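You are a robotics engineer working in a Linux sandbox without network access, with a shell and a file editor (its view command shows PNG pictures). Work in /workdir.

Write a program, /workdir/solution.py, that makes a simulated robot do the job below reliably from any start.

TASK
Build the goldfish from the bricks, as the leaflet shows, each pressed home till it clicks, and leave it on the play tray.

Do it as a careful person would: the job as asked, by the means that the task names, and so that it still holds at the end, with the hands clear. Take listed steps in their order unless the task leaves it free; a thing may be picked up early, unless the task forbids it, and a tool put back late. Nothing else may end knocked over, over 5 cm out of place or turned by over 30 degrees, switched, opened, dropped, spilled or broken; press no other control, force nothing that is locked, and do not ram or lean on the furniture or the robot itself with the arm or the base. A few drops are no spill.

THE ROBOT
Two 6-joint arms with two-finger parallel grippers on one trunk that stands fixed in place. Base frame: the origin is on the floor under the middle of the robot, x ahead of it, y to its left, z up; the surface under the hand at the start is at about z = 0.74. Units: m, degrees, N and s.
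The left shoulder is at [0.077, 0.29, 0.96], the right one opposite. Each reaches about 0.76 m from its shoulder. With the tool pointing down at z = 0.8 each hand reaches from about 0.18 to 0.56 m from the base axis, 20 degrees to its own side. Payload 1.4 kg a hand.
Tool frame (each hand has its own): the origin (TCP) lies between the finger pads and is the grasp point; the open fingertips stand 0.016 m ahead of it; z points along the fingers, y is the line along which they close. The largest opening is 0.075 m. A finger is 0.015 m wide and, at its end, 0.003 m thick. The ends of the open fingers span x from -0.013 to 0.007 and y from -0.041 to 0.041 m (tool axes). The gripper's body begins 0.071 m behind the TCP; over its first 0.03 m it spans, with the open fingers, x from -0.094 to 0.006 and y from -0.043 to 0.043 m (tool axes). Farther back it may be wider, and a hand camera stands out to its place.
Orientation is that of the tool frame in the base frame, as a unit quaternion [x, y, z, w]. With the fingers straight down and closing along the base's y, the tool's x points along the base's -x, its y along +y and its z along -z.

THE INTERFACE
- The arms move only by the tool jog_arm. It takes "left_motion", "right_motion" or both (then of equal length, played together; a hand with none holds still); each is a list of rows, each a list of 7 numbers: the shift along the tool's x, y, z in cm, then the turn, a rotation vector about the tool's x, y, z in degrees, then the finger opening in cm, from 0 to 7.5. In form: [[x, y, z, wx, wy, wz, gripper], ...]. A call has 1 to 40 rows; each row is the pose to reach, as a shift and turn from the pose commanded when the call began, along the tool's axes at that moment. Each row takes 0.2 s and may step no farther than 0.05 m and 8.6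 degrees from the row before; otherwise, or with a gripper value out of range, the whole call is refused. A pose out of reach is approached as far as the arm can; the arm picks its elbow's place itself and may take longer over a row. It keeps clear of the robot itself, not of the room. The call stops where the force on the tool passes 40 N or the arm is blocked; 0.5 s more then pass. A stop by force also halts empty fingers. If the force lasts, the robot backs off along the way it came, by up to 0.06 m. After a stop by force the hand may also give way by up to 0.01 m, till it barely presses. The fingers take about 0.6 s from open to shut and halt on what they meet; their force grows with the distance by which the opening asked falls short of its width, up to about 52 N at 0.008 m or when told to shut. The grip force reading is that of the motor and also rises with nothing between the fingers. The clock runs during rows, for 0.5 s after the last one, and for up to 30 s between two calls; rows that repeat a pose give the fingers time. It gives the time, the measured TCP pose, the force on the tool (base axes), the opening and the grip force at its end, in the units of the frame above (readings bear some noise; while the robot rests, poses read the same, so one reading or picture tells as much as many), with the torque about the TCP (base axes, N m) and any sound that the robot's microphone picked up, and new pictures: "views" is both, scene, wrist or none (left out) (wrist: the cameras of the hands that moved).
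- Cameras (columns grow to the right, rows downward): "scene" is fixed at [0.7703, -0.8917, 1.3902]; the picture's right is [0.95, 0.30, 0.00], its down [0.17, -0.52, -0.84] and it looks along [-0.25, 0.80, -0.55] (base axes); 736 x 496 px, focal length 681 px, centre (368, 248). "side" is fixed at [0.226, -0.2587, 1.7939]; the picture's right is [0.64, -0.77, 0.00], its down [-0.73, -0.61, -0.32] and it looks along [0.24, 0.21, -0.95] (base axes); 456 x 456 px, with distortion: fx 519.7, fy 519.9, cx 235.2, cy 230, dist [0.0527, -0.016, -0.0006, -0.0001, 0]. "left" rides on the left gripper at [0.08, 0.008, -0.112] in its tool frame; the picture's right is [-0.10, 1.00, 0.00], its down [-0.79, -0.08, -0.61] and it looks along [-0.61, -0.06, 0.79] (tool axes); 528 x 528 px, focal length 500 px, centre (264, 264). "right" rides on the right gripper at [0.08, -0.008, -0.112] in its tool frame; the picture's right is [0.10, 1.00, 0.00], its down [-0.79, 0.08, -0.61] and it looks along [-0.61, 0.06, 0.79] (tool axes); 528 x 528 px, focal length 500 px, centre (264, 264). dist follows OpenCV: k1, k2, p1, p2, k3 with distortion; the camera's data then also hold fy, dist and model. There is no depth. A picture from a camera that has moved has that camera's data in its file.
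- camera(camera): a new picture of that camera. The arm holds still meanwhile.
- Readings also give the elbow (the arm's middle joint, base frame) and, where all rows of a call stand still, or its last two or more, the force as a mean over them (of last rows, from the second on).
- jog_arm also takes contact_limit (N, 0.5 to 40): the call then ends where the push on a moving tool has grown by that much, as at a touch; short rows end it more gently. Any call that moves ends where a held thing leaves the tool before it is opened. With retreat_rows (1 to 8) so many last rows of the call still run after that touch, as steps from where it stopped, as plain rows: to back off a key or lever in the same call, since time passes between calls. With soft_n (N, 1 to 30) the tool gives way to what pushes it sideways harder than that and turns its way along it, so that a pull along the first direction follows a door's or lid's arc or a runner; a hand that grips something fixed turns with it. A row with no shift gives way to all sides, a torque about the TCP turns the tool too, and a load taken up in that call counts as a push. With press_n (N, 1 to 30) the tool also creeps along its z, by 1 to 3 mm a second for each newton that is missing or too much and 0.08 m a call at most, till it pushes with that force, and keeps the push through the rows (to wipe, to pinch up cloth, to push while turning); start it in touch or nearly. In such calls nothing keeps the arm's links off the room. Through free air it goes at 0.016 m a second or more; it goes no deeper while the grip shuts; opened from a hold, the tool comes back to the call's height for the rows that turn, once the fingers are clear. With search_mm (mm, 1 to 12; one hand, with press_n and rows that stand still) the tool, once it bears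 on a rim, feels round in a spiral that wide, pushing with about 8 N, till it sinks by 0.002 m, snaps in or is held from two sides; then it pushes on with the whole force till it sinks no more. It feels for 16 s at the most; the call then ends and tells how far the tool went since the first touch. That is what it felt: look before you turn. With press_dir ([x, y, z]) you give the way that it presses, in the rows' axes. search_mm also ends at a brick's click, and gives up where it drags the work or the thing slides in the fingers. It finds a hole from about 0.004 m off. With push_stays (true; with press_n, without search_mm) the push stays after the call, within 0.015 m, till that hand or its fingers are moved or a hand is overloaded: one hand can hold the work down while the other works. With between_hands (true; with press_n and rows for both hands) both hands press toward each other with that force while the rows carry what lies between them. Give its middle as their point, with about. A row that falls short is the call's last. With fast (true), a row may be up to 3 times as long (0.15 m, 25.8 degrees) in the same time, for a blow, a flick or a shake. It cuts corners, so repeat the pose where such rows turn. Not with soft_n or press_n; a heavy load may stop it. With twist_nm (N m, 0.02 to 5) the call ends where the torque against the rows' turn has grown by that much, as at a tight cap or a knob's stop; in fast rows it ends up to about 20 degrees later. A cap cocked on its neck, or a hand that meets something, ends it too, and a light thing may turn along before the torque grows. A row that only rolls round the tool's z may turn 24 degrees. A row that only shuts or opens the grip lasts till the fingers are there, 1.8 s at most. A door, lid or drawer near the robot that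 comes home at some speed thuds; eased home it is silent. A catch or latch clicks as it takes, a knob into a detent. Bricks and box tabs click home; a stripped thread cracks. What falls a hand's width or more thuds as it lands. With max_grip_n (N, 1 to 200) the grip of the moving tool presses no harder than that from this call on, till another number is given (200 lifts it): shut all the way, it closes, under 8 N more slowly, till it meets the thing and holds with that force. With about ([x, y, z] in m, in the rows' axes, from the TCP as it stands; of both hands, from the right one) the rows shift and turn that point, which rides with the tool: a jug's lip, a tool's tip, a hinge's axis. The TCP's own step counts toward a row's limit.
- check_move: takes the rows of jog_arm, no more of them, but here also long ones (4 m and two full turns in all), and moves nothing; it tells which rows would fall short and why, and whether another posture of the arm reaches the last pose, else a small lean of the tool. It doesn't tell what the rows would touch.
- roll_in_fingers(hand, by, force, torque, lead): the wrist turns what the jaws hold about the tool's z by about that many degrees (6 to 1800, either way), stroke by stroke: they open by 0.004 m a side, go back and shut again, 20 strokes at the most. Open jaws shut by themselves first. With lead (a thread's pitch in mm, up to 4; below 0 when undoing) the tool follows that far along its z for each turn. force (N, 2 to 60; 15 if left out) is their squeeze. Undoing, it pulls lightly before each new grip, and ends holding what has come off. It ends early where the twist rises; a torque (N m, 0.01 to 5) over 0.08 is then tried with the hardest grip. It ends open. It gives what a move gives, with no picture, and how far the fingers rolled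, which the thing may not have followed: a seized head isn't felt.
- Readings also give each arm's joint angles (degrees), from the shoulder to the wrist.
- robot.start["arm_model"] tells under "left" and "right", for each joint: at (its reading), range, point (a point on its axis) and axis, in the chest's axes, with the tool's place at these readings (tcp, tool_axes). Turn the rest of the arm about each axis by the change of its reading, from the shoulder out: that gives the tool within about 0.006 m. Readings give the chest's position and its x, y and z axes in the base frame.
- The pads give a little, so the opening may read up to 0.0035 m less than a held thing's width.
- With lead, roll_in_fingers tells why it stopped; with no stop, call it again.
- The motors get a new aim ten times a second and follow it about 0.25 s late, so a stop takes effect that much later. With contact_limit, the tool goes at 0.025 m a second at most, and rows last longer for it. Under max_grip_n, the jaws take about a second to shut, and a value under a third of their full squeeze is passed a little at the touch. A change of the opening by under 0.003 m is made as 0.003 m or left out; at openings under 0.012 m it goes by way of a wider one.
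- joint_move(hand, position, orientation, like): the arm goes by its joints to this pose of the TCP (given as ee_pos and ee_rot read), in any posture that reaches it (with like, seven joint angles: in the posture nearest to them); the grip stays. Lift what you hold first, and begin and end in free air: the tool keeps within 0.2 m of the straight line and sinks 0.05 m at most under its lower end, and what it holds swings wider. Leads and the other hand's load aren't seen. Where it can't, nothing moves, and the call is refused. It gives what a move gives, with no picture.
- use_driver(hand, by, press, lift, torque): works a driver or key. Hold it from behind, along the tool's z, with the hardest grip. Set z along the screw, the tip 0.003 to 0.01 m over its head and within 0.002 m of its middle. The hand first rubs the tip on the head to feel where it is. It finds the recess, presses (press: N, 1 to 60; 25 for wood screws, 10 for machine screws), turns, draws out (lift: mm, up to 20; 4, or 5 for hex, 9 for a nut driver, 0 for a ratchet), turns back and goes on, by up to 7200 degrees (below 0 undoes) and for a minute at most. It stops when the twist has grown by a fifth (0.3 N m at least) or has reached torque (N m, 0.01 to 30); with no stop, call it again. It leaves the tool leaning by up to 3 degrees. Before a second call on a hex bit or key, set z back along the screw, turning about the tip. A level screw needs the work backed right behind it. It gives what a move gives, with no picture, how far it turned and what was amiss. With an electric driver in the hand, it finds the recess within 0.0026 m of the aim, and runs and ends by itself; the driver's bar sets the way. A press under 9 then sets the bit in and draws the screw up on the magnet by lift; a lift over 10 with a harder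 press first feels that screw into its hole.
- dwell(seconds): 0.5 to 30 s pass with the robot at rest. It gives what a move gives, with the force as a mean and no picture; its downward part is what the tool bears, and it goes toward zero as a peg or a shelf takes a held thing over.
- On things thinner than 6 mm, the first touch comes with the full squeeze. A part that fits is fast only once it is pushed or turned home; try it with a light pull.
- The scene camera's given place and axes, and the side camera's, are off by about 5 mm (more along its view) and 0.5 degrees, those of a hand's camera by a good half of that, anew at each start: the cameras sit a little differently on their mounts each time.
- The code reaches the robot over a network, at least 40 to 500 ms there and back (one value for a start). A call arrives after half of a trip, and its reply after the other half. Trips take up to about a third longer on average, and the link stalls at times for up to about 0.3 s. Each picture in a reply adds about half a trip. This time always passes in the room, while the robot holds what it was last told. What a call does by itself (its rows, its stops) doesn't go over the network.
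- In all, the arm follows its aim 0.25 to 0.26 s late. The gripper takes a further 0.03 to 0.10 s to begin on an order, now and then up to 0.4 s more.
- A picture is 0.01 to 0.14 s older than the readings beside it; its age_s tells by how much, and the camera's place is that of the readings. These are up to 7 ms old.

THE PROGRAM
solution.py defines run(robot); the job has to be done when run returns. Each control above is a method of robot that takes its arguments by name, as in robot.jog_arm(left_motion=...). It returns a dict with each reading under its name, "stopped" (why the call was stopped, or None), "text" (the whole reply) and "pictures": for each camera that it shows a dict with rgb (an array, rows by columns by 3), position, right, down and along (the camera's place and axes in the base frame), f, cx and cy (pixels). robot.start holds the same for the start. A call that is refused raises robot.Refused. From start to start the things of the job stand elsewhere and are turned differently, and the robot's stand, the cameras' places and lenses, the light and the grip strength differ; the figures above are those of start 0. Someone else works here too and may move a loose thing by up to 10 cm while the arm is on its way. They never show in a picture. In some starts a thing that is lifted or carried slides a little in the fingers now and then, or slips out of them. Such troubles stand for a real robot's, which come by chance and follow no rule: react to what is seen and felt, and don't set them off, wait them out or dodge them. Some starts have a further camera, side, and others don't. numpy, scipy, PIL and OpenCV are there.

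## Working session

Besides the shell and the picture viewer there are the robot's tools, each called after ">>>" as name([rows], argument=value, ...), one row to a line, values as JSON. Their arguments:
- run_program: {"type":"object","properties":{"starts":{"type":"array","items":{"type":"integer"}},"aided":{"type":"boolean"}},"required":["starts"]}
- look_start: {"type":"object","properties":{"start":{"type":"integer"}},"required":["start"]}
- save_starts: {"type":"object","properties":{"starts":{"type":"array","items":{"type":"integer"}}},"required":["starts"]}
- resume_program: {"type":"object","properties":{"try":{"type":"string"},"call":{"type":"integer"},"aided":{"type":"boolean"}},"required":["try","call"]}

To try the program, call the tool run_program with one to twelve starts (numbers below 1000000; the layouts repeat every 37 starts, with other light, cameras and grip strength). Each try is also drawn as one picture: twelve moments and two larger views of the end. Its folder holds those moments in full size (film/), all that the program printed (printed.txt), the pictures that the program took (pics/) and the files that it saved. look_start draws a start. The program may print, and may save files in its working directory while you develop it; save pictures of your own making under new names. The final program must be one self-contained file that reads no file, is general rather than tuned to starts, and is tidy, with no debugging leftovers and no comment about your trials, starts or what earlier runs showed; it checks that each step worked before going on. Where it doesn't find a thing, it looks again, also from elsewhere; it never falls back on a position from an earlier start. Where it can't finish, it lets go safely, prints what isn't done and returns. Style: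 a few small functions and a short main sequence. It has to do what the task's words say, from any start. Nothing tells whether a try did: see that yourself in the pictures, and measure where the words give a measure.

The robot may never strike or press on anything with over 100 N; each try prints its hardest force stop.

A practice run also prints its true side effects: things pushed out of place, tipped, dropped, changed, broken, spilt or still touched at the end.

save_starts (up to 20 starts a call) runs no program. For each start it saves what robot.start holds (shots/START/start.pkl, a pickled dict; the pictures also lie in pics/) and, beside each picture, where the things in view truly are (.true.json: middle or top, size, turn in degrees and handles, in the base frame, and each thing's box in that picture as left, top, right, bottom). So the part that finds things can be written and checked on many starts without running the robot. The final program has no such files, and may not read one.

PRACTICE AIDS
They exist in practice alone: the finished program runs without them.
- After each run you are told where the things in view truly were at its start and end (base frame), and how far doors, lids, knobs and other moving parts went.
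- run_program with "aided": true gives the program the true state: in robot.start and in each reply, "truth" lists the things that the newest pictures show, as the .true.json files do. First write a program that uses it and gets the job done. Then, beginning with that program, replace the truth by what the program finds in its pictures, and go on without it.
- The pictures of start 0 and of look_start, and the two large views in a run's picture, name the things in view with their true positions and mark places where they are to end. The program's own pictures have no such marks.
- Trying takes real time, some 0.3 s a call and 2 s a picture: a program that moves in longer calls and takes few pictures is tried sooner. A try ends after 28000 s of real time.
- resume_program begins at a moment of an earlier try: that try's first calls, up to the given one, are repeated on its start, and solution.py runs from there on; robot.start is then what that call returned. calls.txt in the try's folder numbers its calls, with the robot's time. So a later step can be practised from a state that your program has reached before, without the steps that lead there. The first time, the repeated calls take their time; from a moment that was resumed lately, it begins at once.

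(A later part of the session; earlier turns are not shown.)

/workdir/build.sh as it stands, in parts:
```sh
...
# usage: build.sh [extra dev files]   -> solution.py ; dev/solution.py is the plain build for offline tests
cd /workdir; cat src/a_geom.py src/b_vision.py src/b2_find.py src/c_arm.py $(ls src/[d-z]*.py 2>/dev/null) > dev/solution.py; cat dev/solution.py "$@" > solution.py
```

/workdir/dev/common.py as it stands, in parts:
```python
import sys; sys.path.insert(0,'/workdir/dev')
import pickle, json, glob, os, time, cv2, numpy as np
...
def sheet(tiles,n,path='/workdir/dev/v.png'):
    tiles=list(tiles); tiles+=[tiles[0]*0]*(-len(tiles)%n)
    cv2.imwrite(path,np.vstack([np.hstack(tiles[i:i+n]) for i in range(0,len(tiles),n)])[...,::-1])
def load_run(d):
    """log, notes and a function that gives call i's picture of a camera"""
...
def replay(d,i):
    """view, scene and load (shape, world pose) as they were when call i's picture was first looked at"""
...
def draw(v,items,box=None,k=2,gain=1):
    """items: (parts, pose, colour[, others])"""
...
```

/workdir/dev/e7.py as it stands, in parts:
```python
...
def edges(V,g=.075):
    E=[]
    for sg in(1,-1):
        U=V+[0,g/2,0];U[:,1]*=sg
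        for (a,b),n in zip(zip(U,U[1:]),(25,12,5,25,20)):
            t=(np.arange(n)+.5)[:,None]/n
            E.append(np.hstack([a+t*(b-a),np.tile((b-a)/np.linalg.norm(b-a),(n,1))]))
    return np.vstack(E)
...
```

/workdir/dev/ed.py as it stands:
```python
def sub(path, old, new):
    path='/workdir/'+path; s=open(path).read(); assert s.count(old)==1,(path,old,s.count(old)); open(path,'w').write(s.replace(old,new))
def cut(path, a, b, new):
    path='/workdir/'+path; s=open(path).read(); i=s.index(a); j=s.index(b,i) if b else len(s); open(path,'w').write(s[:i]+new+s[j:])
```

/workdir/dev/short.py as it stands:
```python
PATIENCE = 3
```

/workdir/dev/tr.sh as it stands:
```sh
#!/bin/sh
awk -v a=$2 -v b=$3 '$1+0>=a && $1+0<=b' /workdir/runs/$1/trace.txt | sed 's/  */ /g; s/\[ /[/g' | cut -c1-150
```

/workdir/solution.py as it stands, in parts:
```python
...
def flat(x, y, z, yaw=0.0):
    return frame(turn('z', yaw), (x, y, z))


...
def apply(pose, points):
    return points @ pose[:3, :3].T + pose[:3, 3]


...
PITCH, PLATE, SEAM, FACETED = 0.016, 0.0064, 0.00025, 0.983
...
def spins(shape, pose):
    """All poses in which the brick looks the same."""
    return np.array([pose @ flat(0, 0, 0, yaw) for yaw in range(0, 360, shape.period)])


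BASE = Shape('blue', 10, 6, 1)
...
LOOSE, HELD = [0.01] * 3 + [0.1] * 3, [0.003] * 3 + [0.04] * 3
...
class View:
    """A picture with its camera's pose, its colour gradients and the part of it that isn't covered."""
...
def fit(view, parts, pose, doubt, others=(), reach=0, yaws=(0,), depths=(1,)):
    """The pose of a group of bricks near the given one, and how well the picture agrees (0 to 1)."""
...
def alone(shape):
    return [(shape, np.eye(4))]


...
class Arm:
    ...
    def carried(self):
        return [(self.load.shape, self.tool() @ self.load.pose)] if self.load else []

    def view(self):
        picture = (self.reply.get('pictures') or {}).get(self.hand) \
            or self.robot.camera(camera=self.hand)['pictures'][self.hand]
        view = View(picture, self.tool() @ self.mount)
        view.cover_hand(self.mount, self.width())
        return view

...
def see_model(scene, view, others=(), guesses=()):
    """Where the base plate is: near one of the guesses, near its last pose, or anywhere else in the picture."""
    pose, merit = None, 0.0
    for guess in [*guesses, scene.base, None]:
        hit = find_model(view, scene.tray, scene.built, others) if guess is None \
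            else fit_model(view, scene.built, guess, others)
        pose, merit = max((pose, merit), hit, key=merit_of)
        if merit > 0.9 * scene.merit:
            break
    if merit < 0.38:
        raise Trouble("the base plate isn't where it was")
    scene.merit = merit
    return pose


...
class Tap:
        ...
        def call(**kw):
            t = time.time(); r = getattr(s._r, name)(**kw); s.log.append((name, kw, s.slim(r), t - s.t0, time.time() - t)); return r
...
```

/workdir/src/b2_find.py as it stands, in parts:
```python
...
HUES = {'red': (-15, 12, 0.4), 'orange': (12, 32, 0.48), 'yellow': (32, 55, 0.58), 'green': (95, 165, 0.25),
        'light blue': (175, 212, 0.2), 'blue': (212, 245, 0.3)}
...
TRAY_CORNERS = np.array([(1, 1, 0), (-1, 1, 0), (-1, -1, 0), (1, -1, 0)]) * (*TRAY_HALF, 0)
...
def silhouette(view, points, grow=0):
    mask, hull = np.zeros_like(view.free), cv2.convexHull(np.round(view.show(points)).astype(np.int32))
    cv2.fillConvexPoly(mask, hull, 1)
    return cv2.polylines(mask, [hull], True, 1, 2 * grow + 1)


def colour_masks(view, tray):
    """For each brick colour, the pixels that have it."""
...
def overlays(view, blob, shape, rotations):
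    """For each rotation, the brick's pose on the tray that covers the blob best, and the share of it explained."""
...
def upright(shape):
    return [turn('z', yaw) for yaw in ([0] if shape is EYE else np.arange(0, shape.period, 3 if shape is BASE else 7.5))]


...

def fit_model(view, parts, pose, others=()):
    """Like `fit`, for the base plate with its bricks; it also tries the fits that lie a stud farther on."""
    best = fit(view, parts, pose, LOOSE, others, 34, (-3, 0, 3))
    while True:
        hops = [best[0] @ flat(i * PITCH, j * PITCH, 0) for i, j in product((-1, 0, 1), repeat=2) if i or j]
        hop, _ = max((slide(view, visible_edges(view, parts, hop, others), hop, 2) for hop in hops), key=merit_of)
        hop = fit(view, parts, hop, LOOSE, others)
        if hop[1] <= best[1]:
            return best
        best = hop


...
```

```bash
cd /workdir && python - <<'E'
import sys; sys.path.insert(0,'/workdir/dev')
from ed import *
cut('src/b2_find.py','def fit_model',None,'''def likeness(view, masks, parts, pose, others=()):
    """The share of the picture that has the colour which the parts at this pose give it, less the share that hasn't."""
    votes = np.zeros(view.free.shape, np.int8)
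    for shape, place in parts:
        covered = silhouette(view, apply(pose @ place, shape.corners)) > 0
        np.copyto(votes, masks[shape.colour].view(np.int8) * 2 - 1 if shape.colour in HUES else 0, where=covered)
    for shape, place in others:
        votes[silhouette(view, apply(place, shape.edges[:, :3])) > 0] = 0
    return (votes * view.free).mean()


def fit_model(view, masks, parts, pose, others=()):
    """Like `fit`, for the base plate with its bricks. Edges fit about as well a stud farther on, so colours decide."""
    hops = [flat(i * PITCH, j * PITCH, 0) for i, j in product((0, -1, 1), repeat=2)]
    pose, merit = fit(view, parts, pose, LOOSE, others, 30, (-3, 0, 3))
    for _ in range(6):
        hop = max(hops, key=lambda hop: likeness(view, masks, parts, pose @ hop, others))
        if hop is hops[0]:
            break
        pose, merit = fit(view, parts, pose @ hop, LOOSE, others, 6)
    return pose, merit


def find_model(view, tray, parts, others=()):
    """The pose of the base plate with these bricks on it, anywhere near the tray, and how well the picture agrees."""
    masks = colour_masks(view, tray)
    blue = masks['blue'] & silhouette(view, apply(tray, TRAY_CORNERS * (1.2, 1.4, 1)))
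    count, labels = cv2.connectedComponents(cv2.dilate(blue, np.ones((15, 15))))
    sizes = np.bincount(labels[blue > 0], minlength=count)
    if sizes.max() < 300:
        return None, 0.0
    points = cv2.findNonZero(blue & (sizes[labels] > 0.2 * sizes.max()))
    blob = cv2.fillConvexPoly(np.zeros_like(blue), cv2.convexHull(points), 1)
    guesses = sorted(overlays(view, blob, BASE, upright(BASE)), key=lambda guess: -guess[0])[:2]
    hits = [fit_model(view, masks, parts, pose, others) for _, guess in guesses for pose in spins(BASE, guess)[:len(parts)]]
    return max(hits, key=lambda hit: hit[1] * likeness(view, masks, parts, hit[0], others), default=(None, 0.0))
''')
sub('src/g_handle.py','''    pose, merit = None, 0.0
''','''    pose, merit, masks = None, 0.0, colour_masks(view, scene.tray)
''')
sub('src/g_handle.py','fit_model(view, scene.built, guess, others)','fit_model(view, masks, scene.built, guess, others)')
E
./build.sh dev/tap.py dev/trace.py dev/short.py; cat > dev/e21.py <<'E'
from common import *
import solution as S
from solution import *
hops = [flat(i * PITCH, j * PITCH, 0) for i, j in product((0, -1, 1), repeat=2)]
for run in sys.argv[1:]:
    R=load_run(run); L=open(f'/workdir/runs/{run}/trace.txt').read().split('\n')
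    calls=[(int(l.split()[0]),l.split()[1]) for l in L if len(l.split())>1 and l.split()[1] in('__init_','come_ne','draw_in','press_h')]
    res=[]; t=time.time()
    for i,tag in calls:
        v,sc,a=replay(R,i); m=colour_masks(v,sc.tray)
        p,me=fit_model(v,m,sc.built,sc.base,a.carried())
        lk=np.array([likeness(v,m,sc.built,p@h,a.carried()) for h in hops])
        res.append((i,tag,len(sc.built),p[:3,3]*1000,round(me,2),round(lk[0],3),round(lk[0]-lk[1:].max(),4)))
    print(run,len(res),'time',round((time.time()-t)/len(res),2),'margins',np.percentile([r[-1] for r in res],[0,5,50])*100)
    for q,r in zip(res,res[1:]):
        if r[-1]<.006 or (r[1]!='__init_' and norm((r[3]-q[3])[:2])>9): print('   ',*r,q[3])
E
cd dev; (timeout 560 python e21.py 016_start375 016_start399 016_start370 016_start373 > /tmp/a.txt 2>&1 &  timeout 560 python e21.py 016_start371 016_start390 016_start383 016_start378 > /tmp/b.txt 2>&1; wait); cat /tmp/a.txt /tmp/b.txt | head -70
```

```text
016_start375 24 time 0.29 margins [0.09 0.22 3.02]
    52 __init_ 2 [518.75  46.36 744.66] 0.64 0.199 0.0017 [523.97  33.75 741.81]
    53 come_ne 2 [527.07  32.22 745.67] 0.52 0.145 0.0711 [518.75  46.36 744.66]
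    97 come_ne 2 [528.72  24.72 745.29] 0.55 0.165 0.0594 [523.99  34.39 745.22]
    126 __init_ 2 [494.5   77.17 743.9 ] 0.35 -0.02 0.0009 [529.55  24.51 745.25]
    128 come_ne 2 [517.21  38.18 744.59] 0.53 0.186 0.0648 [494.5   77.17 743.9 ]
    183 come_ne 2 [540.59  20.91 743.06] 0.55 0.165 0.0411 [518.05  40.39 744.59]
    197 press_h 2 [530.39  13.16 741.37] 0.15 0.134 0.0257 [535.69  20.97 735.33]
    199 press_h 2 [528.09  13.   741.39] 0.12 0.12 0.005 [530.39  13.16 741.37]
    225 come_ne 3 [523.47  38.74 746.6 ] 0.41 0.053 0.0052 [503.97  50.42 747.48]
016_start399 50 time 0.32 margins [0.02 0.06 0.72]
    99 come_ne 6 [454.52  18.23 744.55] 0.63 0.177 0.0023 [454.64  17.41 744.31]
    102 draw_in 6 [455.07  16.47 743.35] 0.64 0.189 0.0027 [454.52  18.23 744.55]
    103 draw_in 6 [454.55  16.28 743.68] 0.62 0.19 0.0032 [455.07  16.47 743.35]
    104 draw_in 6 [454.22  16.68 743.77] 0.62 0.192 0.0042 [454.55  16.28 743.68]
    105 press_h 6 [453.4   14.73 740.54] 0.62 0.198 0.0046 [454.22  16.68 743.77]
    113 __init_ 7 [453.88  18.01 744.37] 0.58 0.135 0.0003 [453.4   14.73 740.54]
    114 come_ne 7 [454.13  17.75 743.93] 0.62 0.144 0.0002 [453.88  18.01 744.37]
    115 draw_in 7 [454.28  16.93 743.45] 0.6 0.159 0.0056 [454.13  17.75 743.93]
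    117 come_ne 7 [454.68  17.14 744.43] 0.62 0.151 0.0041 [454.28  16.93 743.45]
    119 draw_in 7 [454.57  16.72 743.6 ] 0.6 0.158 0.0054 [454.68  17.14 744.43]
    122 come_ne 7 [455.49  16.85 744.28] 0.61 0.159 0.0047 [455.12  16.4  743.75]
    127 come_ne 7 [452.48  15.07 745.22] 0.6 0.157 0.0051 [454.03  16.7  743.77]
    131 draw_in 7 [451.15  15.05 743.73] 0.6 0.158 0.0051 [452.48  15.07 745.22]
    133 come_ne 7 [452.47  14.75 744.98] 0.61 0.158 0.0052 [451.15  15.05 743.73]
    137 draw_in 7 [451.8   14.7  743.38] 0.6 0.159 0.0049 [452.47  14.75 744.98]
    139 come_ne 7 [452.34  14.87 744.52] 0.61 0.146 0.0009 [451.8   14.7  743.38]
    142 draw_in 7 [451.83  14.45 743.53] 0.6 0.159 0.0047 [452.34  14.87 744.52]
    144 come_ne 7 [452.16  14.8  744.24] 0.6 0.152 0.0038 [451.83  14.45 743.53]
    159 __init_ 7 [449.13 -17.3  743.67] 0.59 0.139 0.0002 [452.2   13.48 743.28]
    160 come_ne 7 [451.19  14.78 743.43] 0.61 0.151 0.005 [449.13 -17.3  743.67]
016_start370 137 time 0.4 margins [0.   0.57 5.1 ]
    124 come_ne 6 [465.43 -77.99 743.73] 0.68 0.174 0.003 [466.06 -77.93 745.13]
    130 draw_in 6 [465.86 -80.09 743.16] 0.68 0.193 0.0005 [465.43 -77.99 743.73]
    131 press_h 6 [464.61 -80.96 740.55] 0.68 0.197 0.0006 [465.86 -80.09 743.16]
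    132 press_h 6 [462.74 -81.88 738.35] 0.68 0.198 0.0001 [464.61 -80.96 740.55]
    133 press_h 6 [461.73 -82.16 737.02] 0.68 0.199 0.0 [462.74 -81.88 738.35]
    142 __init_ 7 [466.38 -78.64 745.56] 0.67 0.143 0.0011 [461.73 -82.16 737.02]
    143 come_ne 7 [466.78 -78.85 745.29] 0.67 0.155 0.0046 [466.38 -78.64 745.56]
    210 press_h 8 [460.53 -86.7  737.52] 0.67 0.163 0.0772 [470.03 -81.82 748.6 ]
016_start373 126 time 0.35 margins [0.11 0.58 5.76]
    43 __init_ 2 [376.53  -4.42 746.01] 0.64 0.214 0.0042 [379.66 -11.38 738.74]
    55 come_ne 2 [363.02 -84.6  746.24] 0.39 -0.021 0.0011 [376.99  -4.53 746.58]
    69 __init_ 2 [375.04  -4.29 744.04] 0.64 0.216 0.0058 [363.02 -84.6  746.24]
    139 draw_in 6 [374.4   -4.64 742.63] 0.64 0.184 0.0059 [374.5   -4.62 743.51]
    140 draw_in 6 [375.14  -4.88 743.15] 0.63 0.183 0.0059 [374.4   -4.64 742.63]
    141 draw_in 6 [375.23  -5.14 743.36] 0.63 0.184 0.0057 [375.14  -4.88 743.15]
    142 draw_in 6 [376.32  -4.75 743.51] 0.63 0.185 0.0051 [375.23  -5.14 743.36]
    143 press_h 6 [375.31  -5.68 740.53] 0.63 0.194 0.0055 [376.32  -4.75 743.51]
    151 __init_ 7 [374.47  -4.43 744.44] 0.61 0.122 0.0055 [375.31  -5.68 740.53]
016_start371 138 time 0.35 margins [0.03 0.69 5.99]
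    129 come_ne 6 [506.23 116.7  745.83] 0.68 0.19 0.0016 [504.53 117.81 747.85]
    132 draw_in 6 [506.37 101.15 745.02] 0.67 0.198 0.0003 [506.23 116.7  745.83]
    134 come_ne 6 [505.64 117.13 746.38] 0.66 0.185 0.004 [506.37 101.15 745.02]
    137 draw_in 6 [505.95 101.39 745.49] 0.67 0.2 0.0005 [505.64 117.13 746.38]
    138 press_h 6 [504.95 117.95 743.37] 0.67 0.205 0.0003 [505.95 101.39 745.49]
    148 __init_ 7 [506.51 116.17 745.04] 0.66 0.15 0.0012 [504.95 117.95 743.37]
    149 come_ne 7 [506.23 117.11 744.42] 0.66 0.156 0.0025 [506.51 116.17 745.04]
016_start390 127 time 0.41 margins [0.03 0.56 4.27]
    129 come_ne 6 [461.45 -68.6  745.13] 0.64 0.161 0.0007 [461.44 -68.84 745.16]
    132 draw_in 6 [461.67 -68.9  744.93] 0.63 0.17 0.0015 [461.45 -68.6  745.13]
    135 press_h 6 [461.33 -52.9  743.89] 0.62 0.171 0.0003 [461.67 -68.9  744.93]
    136 press_h 6 [460.92 -54.37 743.08] 0.63 0.176 0.0008 [461.33 -52.9  743.89]
    145 __init_ 7 [457.88 -68.35 744.74] 0.61 0.121 0.0006 [460.92 -54.37 743.08]
    164 come_ne 7 [458.59 -69.28 744.87] 0.61 0.137 0.0057 [457.58 -69.32 744.09]
    171 draw_in 7 [458.49 -70.26 743.21] 0.61 0.145 0.0055 [459.24 -70.68 745.  ]
    180 draw_in 7 [458.66 -69.72 743.35] 0.59 0.144 0.0053 [458.56 -70.18 743.25]
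    181 draw_in 7 [459.23 -68.35 743.16] 0.59 0.147 0.0059 [458.66 -69.72 743.35]
016_start383 130 time 0.35 margins [0.05 0.12 4.68]
    128 draw_in 5 [479.34 -34.31 745.31] 0.72 0.117 0.0035 [479.19 -34.23 744.92]
```

```bash
cd /workdir/dev; cat > show.py <<'E'
"""show.py run:call[:k] ... draws the refitted model and the load"""
from common import *
import solution as S
from solution import *
t=[]; Rs={}
args=[a for a in sys.argv[1:] if ':' in a]; plain='-p' in sys.argv; crop='-c' in sys.argv
for arg in args:
    run,calls=arg.split(':'); R=Rs.get(run) or Rs.setdefault(run,load_run(run))
    for i in map(int,calls.split(',')):
        try: v,sc,a=replay(R,i)
        except IndexError:
            c=list(R[0][i][2]['pictures'])[0]; v=View(R[2](i,c)); v.rgb=cv2.resize(v.rgb,(528,400)) if c=='scene' else v.rgb; sc=None
        items=[]
        if not plain and sc:
            p,me=fit_model(v,colour_masks(v,sc.tray),sc.built,sc.base,a.carried())
            items=[(sc.built,p,(255,255,0),a.carried())]*(me>0)+[(alone(s),q,(0,255,0)) for s,q in a.carried()]
        im=draw(v,items,(132,90,396,290) if crop else (0,0,528,400),2 if crop else 1,1.4)
        t.append(cv2.putText(im,f'{run[-3:]}:{i}',(4,16),0,.5,(255,255,255),1))
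sheet(t,3 if len(t)>4 or len(t)==3 else 2)
E
python show.py 016_start375:52,53,199 016_start399:113 016_start371:137 016_start373:55
```

```text
(no output)
```

View /workdir/dev/v.png

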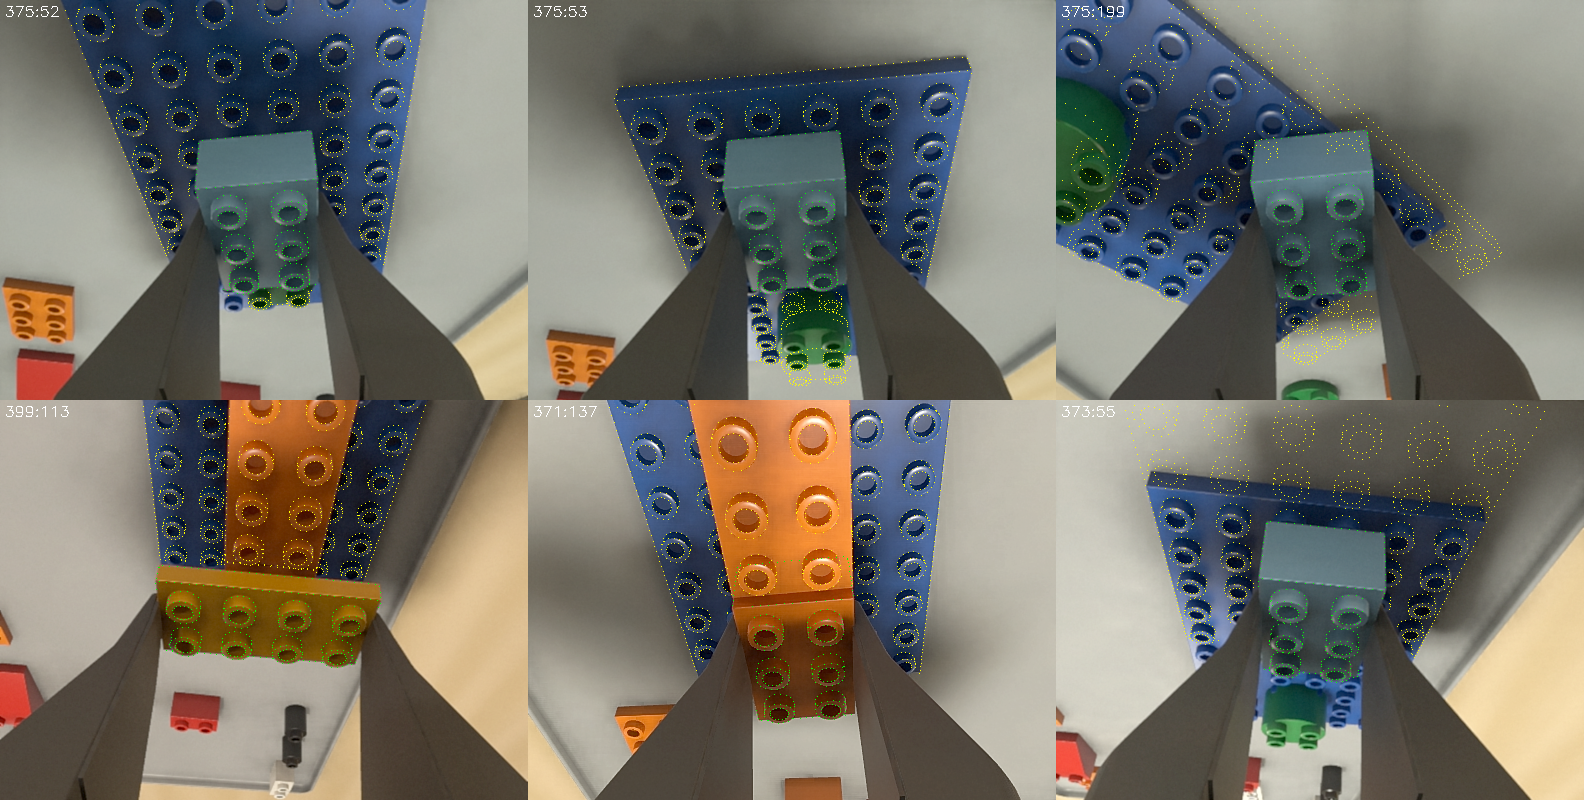

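```bash
cd /workdir; dev/tr.sh 016_start378 230 258; echo; dev/tr.sh 016_start370 369 400; echo;  dev/tr.sh 016_start390 375 394; grep -h 'take black' runs/016*/trace.txt | cut -c1-90
```

```text
230 DONE 13 merit 0.66 clock 635.9 real 1228
230 STEP 14 black 1x1 round brick
230 take black 1x1 round brick left yaw 0 tilt 2 tip [0. 0. 7.21] at [349.8 297.8 744.9 30. 0.2]
231 see black 1x1 round brick [0.49 0.44 -4.6 0.16 0.05 -3.12] 0.67
232 see black 1x1 round brick [-1.23 -1.82 0.82 -0.4 0.31 3.63] 0.64
232 straddled [0.21 1.75 0.4 -0.25 -0.31 3.56]
234 load [0.52 1.98 0.15 0.7 -0.21 0. ] 0.65
234 held [0.32 -0.06 0.15 0.36 0.24 3.32] 0.65 0.0146
235 __init_ [0.34 1.34 39.87 39.87 0.68 0.24] d 0.3 m 0.62 0.65 F 0.3
235 attempt aim 0.0 away [0.75 -0.66 0.01] side 1 q [-40. 51. 56. 72. -0. 46.]
236 load [-0.96 0.1 1.69 -0.25 -0.9 -0. ] 0.59
236 come_ne [3.16 -2.85 14.51 14.46 -0.31 1.11] d 0.3 m 0.59 0.65 F 0.4
237 line_up [3.55 -0.41 15.62 15.58 -0.14 0.61] d 0.3 m 0.59 0.66 F 0.1
238 line_up [3.41 -0.26 15.7 15.66 -0.26 0.62] d 0.3 m 0.59 0.65 F -0.6
239 draw_in [-0.13 0.02 1.41 1.41 0.1 0.39] d 0.3 m 0.59 0.63 F 3.3
240 ['heard: click']
240 press_h [-0.2 -0.05 0.05 0.05 0.38 0.29] d 0.3 m 0.56 0.64 F 10.3
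243 DONE 14 merit 0.64 clock 672.9 real 1288
243 STEP 15 black 1x1 round brick
243 take black 1x1 round brick left yaw 0 tilt 2 tip [0. 0. 19.61] at [362.8 263. 741.3 60. 0.3]
244 see black 1x1 round brick [-9.08 0.19 1.49 0.76 -0.83 0.15] 0.65
245 see black 1x1 round brick [-0.99 -0.25 -1.86 0.23 0.72 0.9 ] 0.62
246 see black 1x1 round brick [-0.05 0.09 0.2 0.28 -0.14 1.72] 0.55
247 see black 1x1 round brick [0.45 -0.23 -0.54 0.02 0.2 2.95] 0.62
247 straddled [0.39 0.71 -0.06 0.96 0.4 2.99]
248 TROUBLE in play the left arm was stopped: stopped in row 2 (left hand): the force on the tool passed its limit at 40 N (the readings are from afte
248 RECOVER
249 ['stops so far: 1, the hardest at 40 N']
250 ['stops so far: 1, the hardest at 40 N']
252 ['stops so far: 1, the hardest at 40 N']
252 find_model [427.6 80.2 746.3 -81.1 0.4] 0.67
252 level left [-1.87 -1.42 1.95] [426.8 81. 745.8 -81.1 0. ]
253 ['stops so far: 1, the hardest at 40 N']
253 noted left 3 of 3 []
253 plate [426.8 81. 744. -81.1 0. ]
253 STEP 15 black 1x1 round brick
253 take black 1x1 round brick left yaw -270 tilt 2 tip [0. 0. 19.61] at [355.7 253.5 745.9 -60. 0.4]
254 ['stops so far: 1, the hardest at 40 N']
254 see black 1x1 round brick [1.2 4.51 -5.84 -0.1 0.03 -5.41] 0.68
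255 ['stops so far: 1, the hardest at 40 N']
255 see black 1x1 round brick [0.84 -0.54 0.66 -0.24 0.45 6.79] 0.62
256 ['stops so far: 1, the hardest at 40 N']
256 see black 1x1 round brick [-1.83 1.08 0.07 -0.06 -0.02 -5.81] 0.63
256 straddled [0.72 -1.32 -1.06 0.08 -0.78 -5.64]
257 ['stops so far: 1, the hardest at 40 N']
257 TROUBLE in take the black 1x1 round brick wasn't gripped squarely
257 RECOVER
258 ['stops so far: 1, the hardest at 40 N']

369 DONE 14 merit 0.62 clock 904.4 real 1801
369 STEP 15 black 1x1 round brick
369 take black 1x1 round brick right yaw 0 tilt 16 tip [0. 0. 21.05] at [423.5 96.3 744. 60. 1.2]
371 see black 1x1 round brick [5.47 0.61 1.75 0.77 -0.78 1.7 ] 0.67
372 see black 1x1 round brick [-0.74 0.04 1.25 -0. 0.23 2.77] 0.68
372 straddled [-1.37 1.28 -0.57 0.96 -0.49 2.59]
374 load [-0.8 0.9 1.58 -0.08 -0.63 -0. ] 0.76
374 held [-1.83 0.14 -0.97 0.41 -0.19 2.69] 0.76 0.0085
375 find_model [495.3 -77.5 743.4 2.2 3.9] 0.22
375 __init_ [-0.3 18.23 35.84 35.58 -0.87 0.52] d 0.3 m 0.72 0.42 F 1.0
375 attempt aim 0.0 away [-0.46 1.34 0.03] side -1 q [30. 40. 72. 60. 17. -63.]
376 come_ne [-18.17 -26.59 21.77 22.79 0.5 2.65] d 0.3 m 0.7 0.62 F 9.1
377 line_up [-5.98 -1.29 24.84 25.05 1.65 6.88] d 0.3 m 0.7 0.63 F -0.2
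378 line_up [-1.09 0.11 26.18 26.19 1.79 7.37] d 0.3 m 0.71 0.63 F 0.7
379 ['heard: click']
379 draw_in [-0.14 2.11 4.56 4.53 1.96 7.78] d 0.3 m 0.68 0.63 F 7.0
380 back_of [-2.09 3.72 8.76 8.76 1.41 7.95] d 1.16 m 0.69 0.65 F -1.2
380 attempt aim 0.0 away [-0.5 1.32 0.03] side -1 q [28. 41. 78. 50. 25. -66.]
381 come_ne [0.04 3.41 9.42 9.37 -0.26 1.09] d 1.16 m 0.69 0.68 F -0.4
382 line_up [-5.53 3.57 9.29 9.37 -0.34 0.17] d 1.16 m 0.69 0.67 F -0.4
383 line_up [-2.88 2.02 9.58 9.62 -0.34 0.64] d 1.16 m 0.69 0.68 F 0.6
384 line_up [-1.97 1.52 9.42 9.44 -0.37 0.94] d 1.16 m 0.68 0.69 F 0.0
385 line_up [-2.88 2.11 8.45 8.49 -0.35 0.72] d 1.16 m 0.68 0.67 F -1.1
386 line_up [-3.12 2.26 8.39 8.42 -0.33 0.76] d 1.16 m 0.68 0.67 F 1.3
387 line_up [-3.73 2.57 8.38 8.42 -0.31 0.74] d 1.16 m 0.68 0.68 F -0.4
388 line_up [-3.71 2.54 8.38 8.42 -0.34 0.74] d 1.16 m 0.69 0.69 F 0.7
389 line_up [-4.27 2.85 8.37 8.42 -0.33 0.69] d 1.16 m 0.68 0.68 F 0.0
390 line_up [-4.31 2.86 8.29 8.34 -0.36 0.69] d 1.16 m 0.68 0.68 F -0.2
391 back_of [-4.63 2.85 11.69 11.75 -0.43 0.62] d 1.16 m 0.69 0.67 F -2.2
391 attempt aim 0.0 away [-0.41 1.35 0.03] side -1 q [32. 41. 77. 51. 16. -62.]
392 come_ne [-1.92 5.45 13.43 13.38 -0.03 0.42] d 1.16 m 0.7 0.68 F 1.2
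393 line_up [-1.92 1.54 13.14 13.15 -0.05 1.14] d 1.16 m 0.7 0.67 F 0.8
394 line_up [-3.67 2.24 12.28 12.32 0.04 0.87] d 1.16 m 0.7 0.67 F -0.7
395 line_up [-4.28 2.6 12.25 12.3 0.04 0.74] d 1.16 m 0.69 0.67 F -0.5
396 line_up [-3.85 2.3 12.9 12.94 -0.01 0.78] d 1.16 m 0.7 0.68 F -0.3
397 line_up [-2.82 1.76 14.8 14.83 0.04 0.98] d 1.16 m 0.7 0.69 F -0.1
398 line_up [-3.1 1.89 14.85 14.89 0.1 0.91] d 1.16 m 0.7 0.68 F -0.4
399 line_up [-4.21 2.44 14.76 14.81 -0.06 0.73] d 1.16 m 0.7 0.68 F 0.4
400 line_up [-3.72 2.15 16.04 16.08 -0.07 0.9 ] d 1.16 m 0.7 0.68 F 0.2

375 DONE 14 merit 0.65 clock 1037.8 real 2005
375 STEP 15 black 1x1 round brick
375 take black 1x1 round brick left yaw -180 tilt 16 tip [0. 0. 21.05] at [484.4 113.1 742.3 60.1 0.5]
376 see black 1x1 round brick [-5.27 -4.1 1.15 -0.74 -0.24 -0. ] 0.67
377 see black 1x1 round brick [-3.13 0.6 -0.2 -0.04 -0.06 0.03] 0.61
377 straddled [1.42 1.6 -1.74 0.82 -0.84 -0.1 ]
379 load [0.37 -0.18 0.71 2.89 0.27 -0.01] 0.66
379 held [-1.39 0.73 -1.06 2.23 -0.52 0.12] 0.66 0.0083
380 __init_ [2.32 -0.63 37.14 37.07 0.03 0.68] d 0.3 m 0.63 0.63 F 0.9
380 attempt aim 0.0 away [-1.3 0.55 -0.03] side -1 q [-38. 56. 44. 70. -16. 70.]
381 come_ne [-6.89 0.02 7.4 7.58 0.48 1.41] d 0.3 m 0.59 0.67 F 0.4
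382 line_up [-2.91 0.05 6.72 6.79 0.26 0.33] d 0.3 m 0.59 0.66 F 0.1
383 load [1.32 -0.32 1.78 -0.55 1.41 -0.01] 0.52
383 draw_in [-1.51 1.41 4.61 4.65 0.23 1.62] d 0.3 m 0.52 0.66 F 6.5
384 back_of [-3. 0.89 10.27 10.35 0.28 1.4 ] d 1.19 m 0.51 0.66 F -1.4
384 attempt aim 0.0 away [-1.3 0.55 -0.03] side -1 q [-38. 55. 52. 64. -16. 71.]
385 come_ne [-6.8 0.18 6.8 6.96 0.07 0.38] d 1.19 m 0.54 0.67 F 0.6
386 line_up [-4.01 -0.01 5.42 5.52 -0.38 0.68] d 1.19 m 0.58 0.66 F -0.2
387 line_up [-4.35 0.01 8.17 8.27 -0.19 0.7 ] d 1.19 m 0.59 0.67 F 0.8
388 draw_in [-1.26 -0.05 4.02 4.05 -0.47 1.08] d 1.19 m 0.55 0.66 F 3.3
389 draw_in [-1.2 -0.05 3.96 3.99 -0.54 1.13] d 1.25 m 0.55 0.65 F 2.8
390 draw_in [-0.21 -0.35 2.88 2.88 -0.38 0.74] d 1.24 m 0.56 0.66 F 1.6
391 ['heard: click']
391 press_h [-0.28 -0.34 -0.06 -0.05 -0.08 0.09] d 1.24 m 0.57 0.66 F 10.8
394 DONE 15 merit 0.64 clock 1082.7 real 2096
394 STEP 16 red 2x3 sloped brick
394 take red 2x3 sloped brick left yaw 90 tilt 42 tip [0. 0. 5.21] at [670.8 44. 744.8 -110.2 0.8]
335  take black 1x1 round brick left yaw -180 tilt 23 tip [0.   0.   9.34] at [ 419.   145
369  take black 1x1 round brick right yaw 0 tilt 16 tip [ 0.    0.   21.05] at [423.5  96.
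452  take black 1x1 round brick right yaw 0 tilt 2 tip [ 0.    0.   19.61] at [ 503.4 -219
460  take black 1x1 round brick right yaw -90 tilt 2 tip [ 0.    0.   19.61] at [ 517.9 -2
421  take black 1x1 round brick right yaw 60 tilt 30 tip [ 0.  0. 10.] at [ 617.5 -140.5  
430  take black 1x1 round brick left yaw 0 tilt 9 tip [ 0.    0.   11.94] at [ 470.    -2.
456  take black 1x1 round brick right yaw 60 tilt 30 tip [ 0.  0. 10.] at [627.2 -90.2 742
468  take black 1x1 round brick left yaw 0 tilt 16 tip [ 0.    0.   21.05] at [496.5  -3. 
477  take black 1x1 round brick left yaw 0 tilt 16 tip [ 0.    0.   21.05] at [497.8   5.9
485  take black 1x1 round brick left yaw 0 tilt 16 tip [ 0.    0.   21.05] at [485.6   0. 
329  take black 1x1 round brick left yaw 0 tilt 2 tip [0.   0.   7.21] at [391.2 217.9 741
349  take black 1x1 round brick left yaw 0 tilt 2 tip [ 0.    0.   19.61] at [387.1 237.9 
354  take black 1x1 round brick left yaw 0 tilt 9 tip [ 0.    0.   20.34] at [393.4 175.1 
361  take black 1x1 round brick left yaw -270 tilt 9 tip [ 0.    0.   20.34] at [390.7 176
230  take black 1x1 round brick left yaw 0 tilt 2 tip [0.   0.   7.21] at [349.8 297.8 744
243  take black 1x1 round brick left yaw 0 tilt 2 tip [ 0.    0.   19.61] at [362.8 263.  
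253  take black 1x1 round brick left yaw -270 tilt 2 tip [ 0.    0.   19.61] at [355.7 253
328  take black 1x1 round brick left yaw -180 tilt 23 tip [0.   0.   9.34] at [432.1 143.9
361  take black 1x1 round brick left yaw -180 tilt 16 tip [ 0.    0.   21.05] at [432.1 21
369  take black 1x1 round brick left yaw -180 tilt 16 tip [ 0.    0.   21.05] at [424.4 19
344  take black 1x1 round brick left yaw -180 tilt 23 tip [0.   0.   9.34] at [495.4 155.6
375  take black 1x1 round brick left yaw -180 tilt 16 tip [ 0.    0.   21.05] at [484.4 11
```

```bash
cd /workdir/dev; python show.py -c 016_start378:245,246,247 016_start370:380 016_start383:364 016_start390:390; python - <<'E'
from common import *
for run,cs in (('016_start378',(246,247,248,257)),('016_start383',(364,365)),('016_start373',(357,365)),('016_start371',(473,481)),('016_start370',(456,))):
    log,notes,pic=load_run(run)
    for i in cs:
        h=[k for k in log[i][1] if 'motion' in k][0][:-7]; r=log[i][2]; print(run,i,r[h+'_grip_width'],r[h+'_grip_force'],r[h+'_ft_force'],r[h+'_ee_pos'])
E
```

```text
016_start378 246 0.0196 0.1 [1.2, 0.8, 1.2] [0.3569, 0.2538, 0.7752]
016_start378 247 0.0196 0.0 [-0.2, -0.6, 1.2] [0.3576, 0.2536, 0.7762]
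016_start378 248 0.0086 55.3 [0.3, 0.4, 0.9] [0.3577, 0.2536, 0.7787]
016_start378 257 0.0 42.2 [-1.8, -0.4, 2.7] [0.3601, 0.2538, 0.7839]
016_start383 364 0.0196 0.1 [0.7, 1.1, 1.6] [0.4216, 0.193, 0.7787]
016_start383 365 0.0143 56.9 [0.0, 0.1, 0.9] [0.4219, 0.1939, 0.7792]
016_start373 357 0.0142 50.2 [-0.2, -0.2, 1.5] [0.3849, 0.1734, 0.7756]
016_start373 365 0.0142 49.9 [-0.2, -0.2, 0.5] [0.3839, 0.1746, 0.7768]
016_start371 473 0.0143 57.2 [-1.3, 1.9, -1.1] [0.4899, 0.0068, 0.7767]
016_start371 481 0.0143 56.9 [-2.5, 1.3, 0.0] [0.489, 0.0057, 0.7791]
016_start370 456 0.0143 52.1 [1.5, 1.2, 0.3] [0.5058, -0.2115, 0.778]
```

View /workdir/dev/v.png

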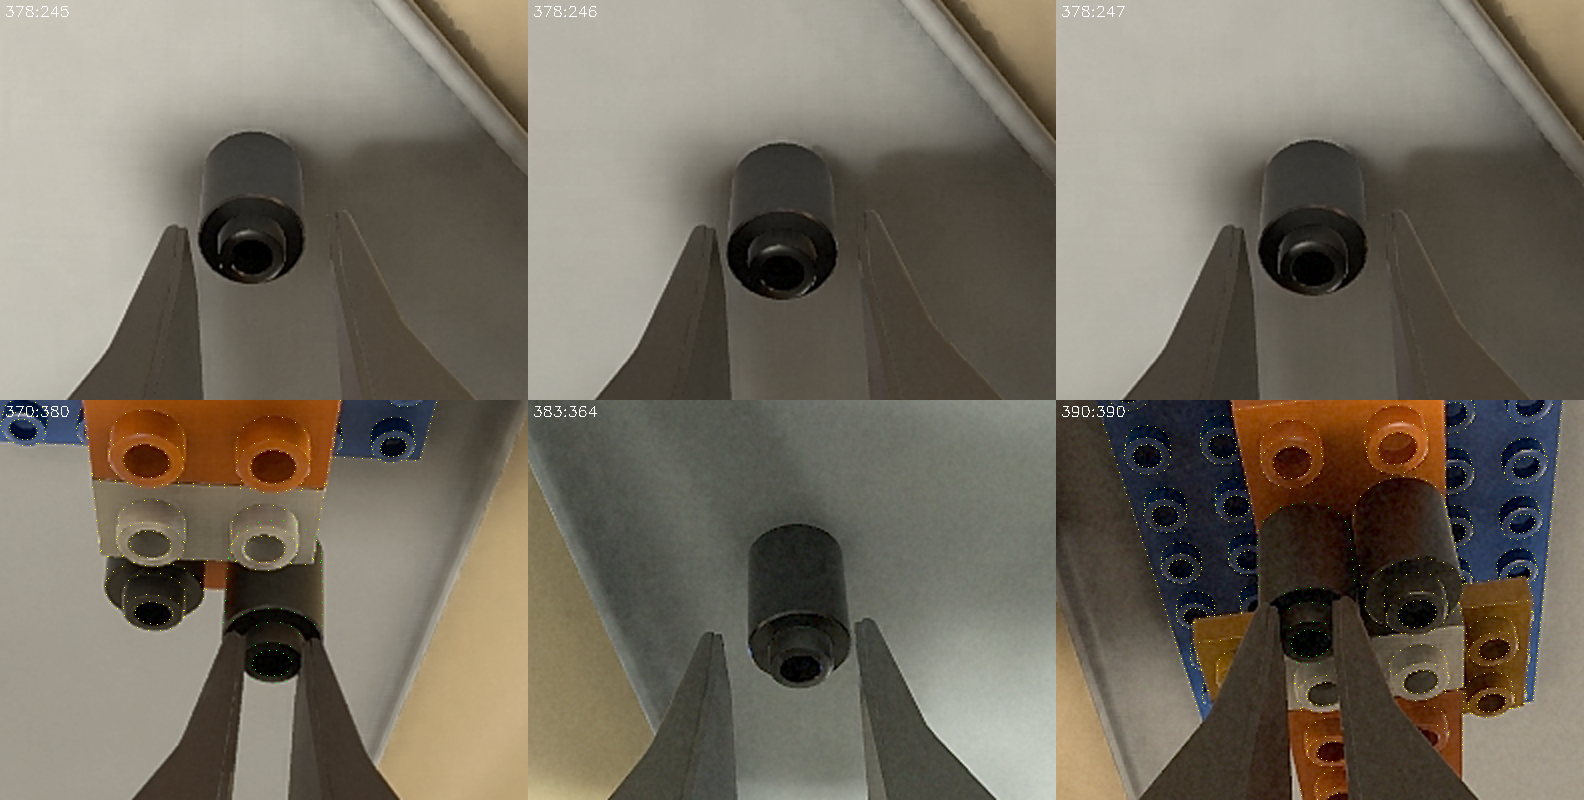

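```bash
cd /workdir; cat > dev/ts.sh <<'E'
#!/bin/sh
# seating lines only; runs of line_up shortened to the last
/workdir/dev/tr.sh $1 $2 $3 | grep -v ' see \|stops so far\|straddled' | sed 's/ m 0\.[0-9]* 0\.[0-9]*//' | awk '{ if ($2=="line_up") {n++; l=$0} else { if (n) print l, "x" n; n=0; print } }' | cut -c1-105
E
chmod +x dev/ts.sh; dev/ts.sh 016_start370 158 213 | tail -42; dev/ts.sh 016_start371 195 250 | tail -38;  dev/ts.sh 016_start373 283 329 | tail -36
```

```text
165 load [0.02 -0.2 0.07 -0.1 -0.09 -0.15] 0.65
168 take orange 2x4 plate right yaw 0 tilt 23 tip [8. 0. 3.54] at [569.1 -53.7 744. 33.7 0. ]
175 load [0.28 -0.45 0.41 -0.11 -0.19 0.1 ] 0.61
175 held [0.12 -0.08 0.03 -0.83 -0.69 0.16] 0.61 0.0306
176 __init_ [-3.77 2.81 17.99 17.64 0.19 2.23] d 0.3 F -0.8
176 attempt aim 0.0 away [-0.27 -0.96 -0.03] side -1 q [19. 39. 84. 50. 25. -78.]
177 come_ne [-3.83 -2.71 7.77 7.89 -0.19 0.28] d 0.3 F 0.7
178 line_up [-4.37 0.02 8.68 8.49 0.08 1.11] d 0.3 F 0.0 x1
179 draw_in [-1.61 -0.03 3.67 3.4 0.11 1.06] d 0.3 F 2.8
180 back_of [-6.8 -1. 7.67 7.54 0.04 1.91] d -0.75 F -1.7
180 attempt aim 0.0 away [-0.26 -0.96 -0.03] side -1 q [18. 39. 88. 47. 26. -78.]
181 come_ne [-3.57 -3.97 8.27 8.39 -0.01 0.53] d -0.75 F -0.8
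184 line_up [-1.36 0.23 8.31 7.94 0.15 1.36] d -0.75 F 0.7 x3
185 draw_in [-2.25 0.37 4.35 4.01 0.09 1.33] d -0.75 F 4.8
186 draw_in [-2.05 0.22 4.36 4.03 0.12 1.29] d -0.72 F 5.9
187 draw_in [0.27 -0.62 4.09 3.8 0.12 1.01] d -0.67 F 2.9
188 press_h [0.28 -0.65 4.01 3.79 0.15 0.76] d -0.67 F 20.7
190 draw_in [0.22 -0.66 4.02 3.75 0.11 0.86] d -0.67 F 5.1
191 draw_in [0.24 -0.66 4.03 3.77 0.12 0.84] d -0.67 F 1.8
192 draw_in [0.25 -0.65 4.04 3.79 0.13 0.8 ] d -0.67 F 2.2
193 draw_in [0.23 -0.64 4.02 3.77 0.09 0.79] d -0.67 F 2.9
194 draw_in [0.25 -0.67 4.04 3.8 -0.01 0.79] d -0.67 F 4.3
195 back_of [-3.21 -0.75 7.33 7.22 -0.11 0.94] d -0.67 F -1.1
195 attempt aim 0.0 away [-0.26 -0.96 -0.03] side -1 q [18. 39. 88. 45. 26. -78.]
196 come_ne [-2.8 -2.36 8.18 8.26 -0.13 0.29] d -0.67 F -0.9
197 line_up [-3.54 -0.24 7.63 7.49 -0.03 0.91] d -0.67 F 0.3 x1
198 draw_in [-1.89 -0.2 4.2 3.99 -0.01 0.88] d -0.67 F 3.5
199 draw_in [-0.56 -0.69 4.01 3.84 0.05 0.66] d -0.68 F 2.8
200 draw_in [-0.55 -0.7 4.01 3.84 0.06 0.66] d -0.68 F 3.0
201 draw_in [-0.2 -0.77 4. 3.83 0.05 0.64] d -0.68 F 2.6
202 press_h [-0.15 -0.74 3.92 3.77 -0.01 0.57] d -0.68 F 28.0
204 back_of [-4.15 -0.64 8.22 8.11 -0.06 1.24] d -0.68 F -1.8
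204 attempt aim 0.4 away [-0.27 -0.96 -0.03] side -1 q [18. 39. 88. 46. 26. -78.]
205 come_ne [-4.62 -3.22 6.52 6.64 0.06 0.48] d -0.68 F -1.3
207 line_up [-3.25 0.48 8.12 7.87 0.1 1.16] d -0.68 F -0.1 x2
208 draw_in [-0.97 0.54 4.33 4.02 0.19 1.11] d -0.68 F 4.8
209 draw_in [0.05 0.29 3.53 3.26 0.07 0.92] d -0.65 F 1.8
210 ['heard: click']
210 press_h [0.15 0.43 -0.19 -0.27 0.11 0.22] d -0.65 F 26.9
213 DONE 8 merit 0.67 clock 519.7 real 996
213 STEP 9 orange 2x3 plate
213 take orange 2x3 plate left yaw -270 tilt 36 tip [0. 0. 4.73] at [617.3 20.3 740.2 -87.9 1.2]
213 __init_ [4.49 3.79 25.57 25.38 0.37 1.03] d 0.3 F -0.1
213 attempt aim 0.0 away [0.39 -0.92 -0.02] side 1 q [-24. 59. 48. 69. -16. 64.]
214 come_ne [2.55 -2.23 11.75 11.76 -0.05 0.35] d 0.3 F 2.3
217 line_up [1.93 0.24 10.79 10.64 0.06 0.87] d 0.3 F -0.8 x3
218 draw_in [1.26 0.34 5.68 5.52 0.07 0.88] d 0.3 F 4.2
219 draw_in [1.22 0.33 5.8 5.62 0.03 1.01] d 0.3 F 6.0
220 draw_in [-3.46 0.43 5.63 5.42 0. 0.93] d 0.3 F 2.4
221 back_of [-5.51 -1.52 6.43 6.16 0.08 1.31] d 2.49 F -2.1
221 attempt aim 0.0 away [0.41 -0.91 -0.02] side 1 q [-24. 59. 52. 66. -15. 63.]
222 come_ne [5.03 -4.26 8.56 8.64 0.01 0.13] d 2.49 F 1.0
223 line_up [4.4 -0.16 10.58 10.4 0.13 1.4 ] d 2.49 F 0.2 x1
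224 draw_in [0.72 -0.03 3.97 3.76 0.13 1.43] d 2.49 F 5.6
225 draw_in [0.72 0.01 4.08 3.85 0.15 1.39] d 2.49 F 3.7
226 draw_in [-0.24 0.11 4.12 3.88 0.14 1.43] d 2.49 F 5.0
227 load [-0.87 -0.07 0.24 -0.44 3.6 -0.23] 0.65
227 press_h [-0.52 0.58 3.74 3.04 -0.13 4.85] d 2.49 F 20.9
228 load [0.27 -0.11 -0.37 -0.29 3.9 -0.29] 0.64
228 press_h [-0.19 -0.14 3.45 2.79 -0.1 4.59] d 2.49 F 25.1
229 load [0.07 -0.09 -0.09 -0.28 3.99 0.07] 0.66
229 press_h [0.07 -0.61 3.48 2.86 0.23 4.39] d 2.49 F 27.7
230 load [-0.33 0.03 0.05 0. 4.32 0.08] 0.65
230 press_h [0.24 -0.8 3.64 3.03 0.3 4.54] d 2.49 F 30.7
232 back_of [-0.93 -0.94 9.46 8.72 0.25 4.62] d 2.49 F -0.9
232 attempt aim 0.0 away [0.34 -0.94 -0.02] side 1 q [-20. 53. 64. 55. -26. 65.]
233 come_ne [1.48 -7.5 6.51 6.53 -0.3 0.43] d 2.49 F 0.2
238 line_up [2.67 0.35 8.8 8.36 0.31 2.68] d 2.49 F 0.7 x5
239 draw_in [1.24 0.32 4.58 4.12 0.33 2.65] d 2.49 F 5.2
240 draw_in [1.35 0.09 4.49 4.02 0.34 2.69] d 2.76 F 4.5
241 draw_in [1.35 0.04 4.49 4.01 0.35 2.68] d 2.8 F 3.9
242 draw_in [1.33 0.05 4.53 4.05 0.36 2.71] d 2.84 F 4.5
243 draw_in [1.33 -0.07 4.5 4.02 0.36 2.72] d 2.95 F 4.0
244 draw_in [1.16 -0.19 4.48 4. 0.36 2.71] d 2.98 F 4.7
245 draw_in [-1.4 -1.09 4.38 3.91 0.26 2.47] d 2.99 F 5.6
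246 back_of [-4.21 -1.11 9.43 8.94 0.21 2.7 ] d 2.79 F -1.8
246 attempt aim 0.4 away [0.33 -0.94 -0.02] side 1 q [-20. 51. 68. 52. -28. 65.]
247 come_ne [3.31 -8.12 10.7 10.82 -0.24 0.33] d 2.79 F 0.8
249 line_up [4.02 0.59 8.79 8.32 0.38 3.03] d 2.79 F -0.9 x2
250 draw_in [1.48 0.17 4.27 3.78 0.33 2.98] d 2.79 F 5.8
297 come_ne [5.71 -3. 13.56 13.47 -0.07 0.66] d 0.3 F 0.1
298 line_up [2.23 0.32 13.49 13.41 0. 0.91] d 0.3 F 0.4 x1
299 draw_in [-0.38 0.92 3.43 3.4 0.22 1.08] d 0.3 F 4.5
300 press_h [-0.46 0.93 2.05 1.97 0.17 0.95] d 0.3 F 11.8
301 ['heard: click']
301 press_h [-0.47 0.93 1.89 1.85 0.33 0.44] d 0.3 F 20.2
302 press_h [-0.45 0.92 1.88 1.83 0.3 0.45] d 0.3 F 20.7
303 ['heard: pop']
303 press_h [-0.45 0.94 1.9 1.87 0.38 0.4 ] d 0.3 F 25.4
304 ['heard: click']
305 draw_in [-0.49 0.92 1.9 1.85 0.34 0.42] d 0.3 F 4.6
306 draw_in [-0.47 0.91 1.89 1.85 0.34 0.43] d 0.3 F 5.5
307 draw_in [-0.46 0.93 1.9 1.85 0.32 0.43] d 0.3 F 2.4
308 draw_in [-0.44 0.94 1.88 1.82 0.25 0.48] d 0.3 F 5.8
309 ['heard: pop']
309 draw_in [-0.43 0.93 1.86 1.8 0.27 0.51] d 0.3 F 3.4
310 draw_in [-0.49 0.92 1.92 1.85 0.3 0.53] d 0.3 F 3.5
311 find_model [380.6 -14.7 749.6 -101.9 3. ] 0.54
311 back_of [-0.5 1.05 2.31 2.32 0.32 3.19] d 0.3 F -2.3
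312 finish [-0.46 0.99 2.28 2.28 0.17 0.76] d 0.3 F -0.3
313 ['heard: click']
313 press_h [-0.38 0.93 1.71 1.67 0.25 0.78] d 0.3 F 27.8
314 press_h [-0.47 0.87 1.72 1.7 0.27 0.31] d 0.3 F 27.7
315 press_h [-0.45 0.88 1.73 1.71 0.22 0.26] d 0.3 F 26.8
316 press_h [-0.42 0.89 1.69 1.67 0.18 0.28] d 0.3 F 28.1
318 press_h [-0.46 0.86 1.72 1.7 0.2 0.15] d 0.3 F 26.5
319 press_h [-0.43 0.87 1.71 1.71 0.21 0.03] d 0.3 F 29.1
320 press_h [-0.46 0.88 1.73 1.73 0.2 0.03] d 0.3 F 28.5
321 press_h [-0.48 0.86 1.71 1.71 0.23 0.02] d 0.3 F 27.39
323 press_h [-0.44 0.88 1.7 1.66 0.15 0.31] d 0.3 F 26.4
324 press_h [-0.46 0.87 1.68 1.66 0.14 0.22] d 0.3 F 26.9
325 press_h [-0.47 0.87 1.68 1.67 0.17 0.18] d 0.3 F 28.2
326 press_h [-0.43 0.88 1.65 1.63 0.11 0.23] d 0.3 F 27.6
329 DONE 13 merit 0.57 clock 812.1 real 1743
329 STEP 14 black 1x1 round brick
329 take black 1x1 round brick left yaw 0 tilt 2 tip [0. 0. 7.21] at [391.2 217.9 741.1 -60. 0.5]
```

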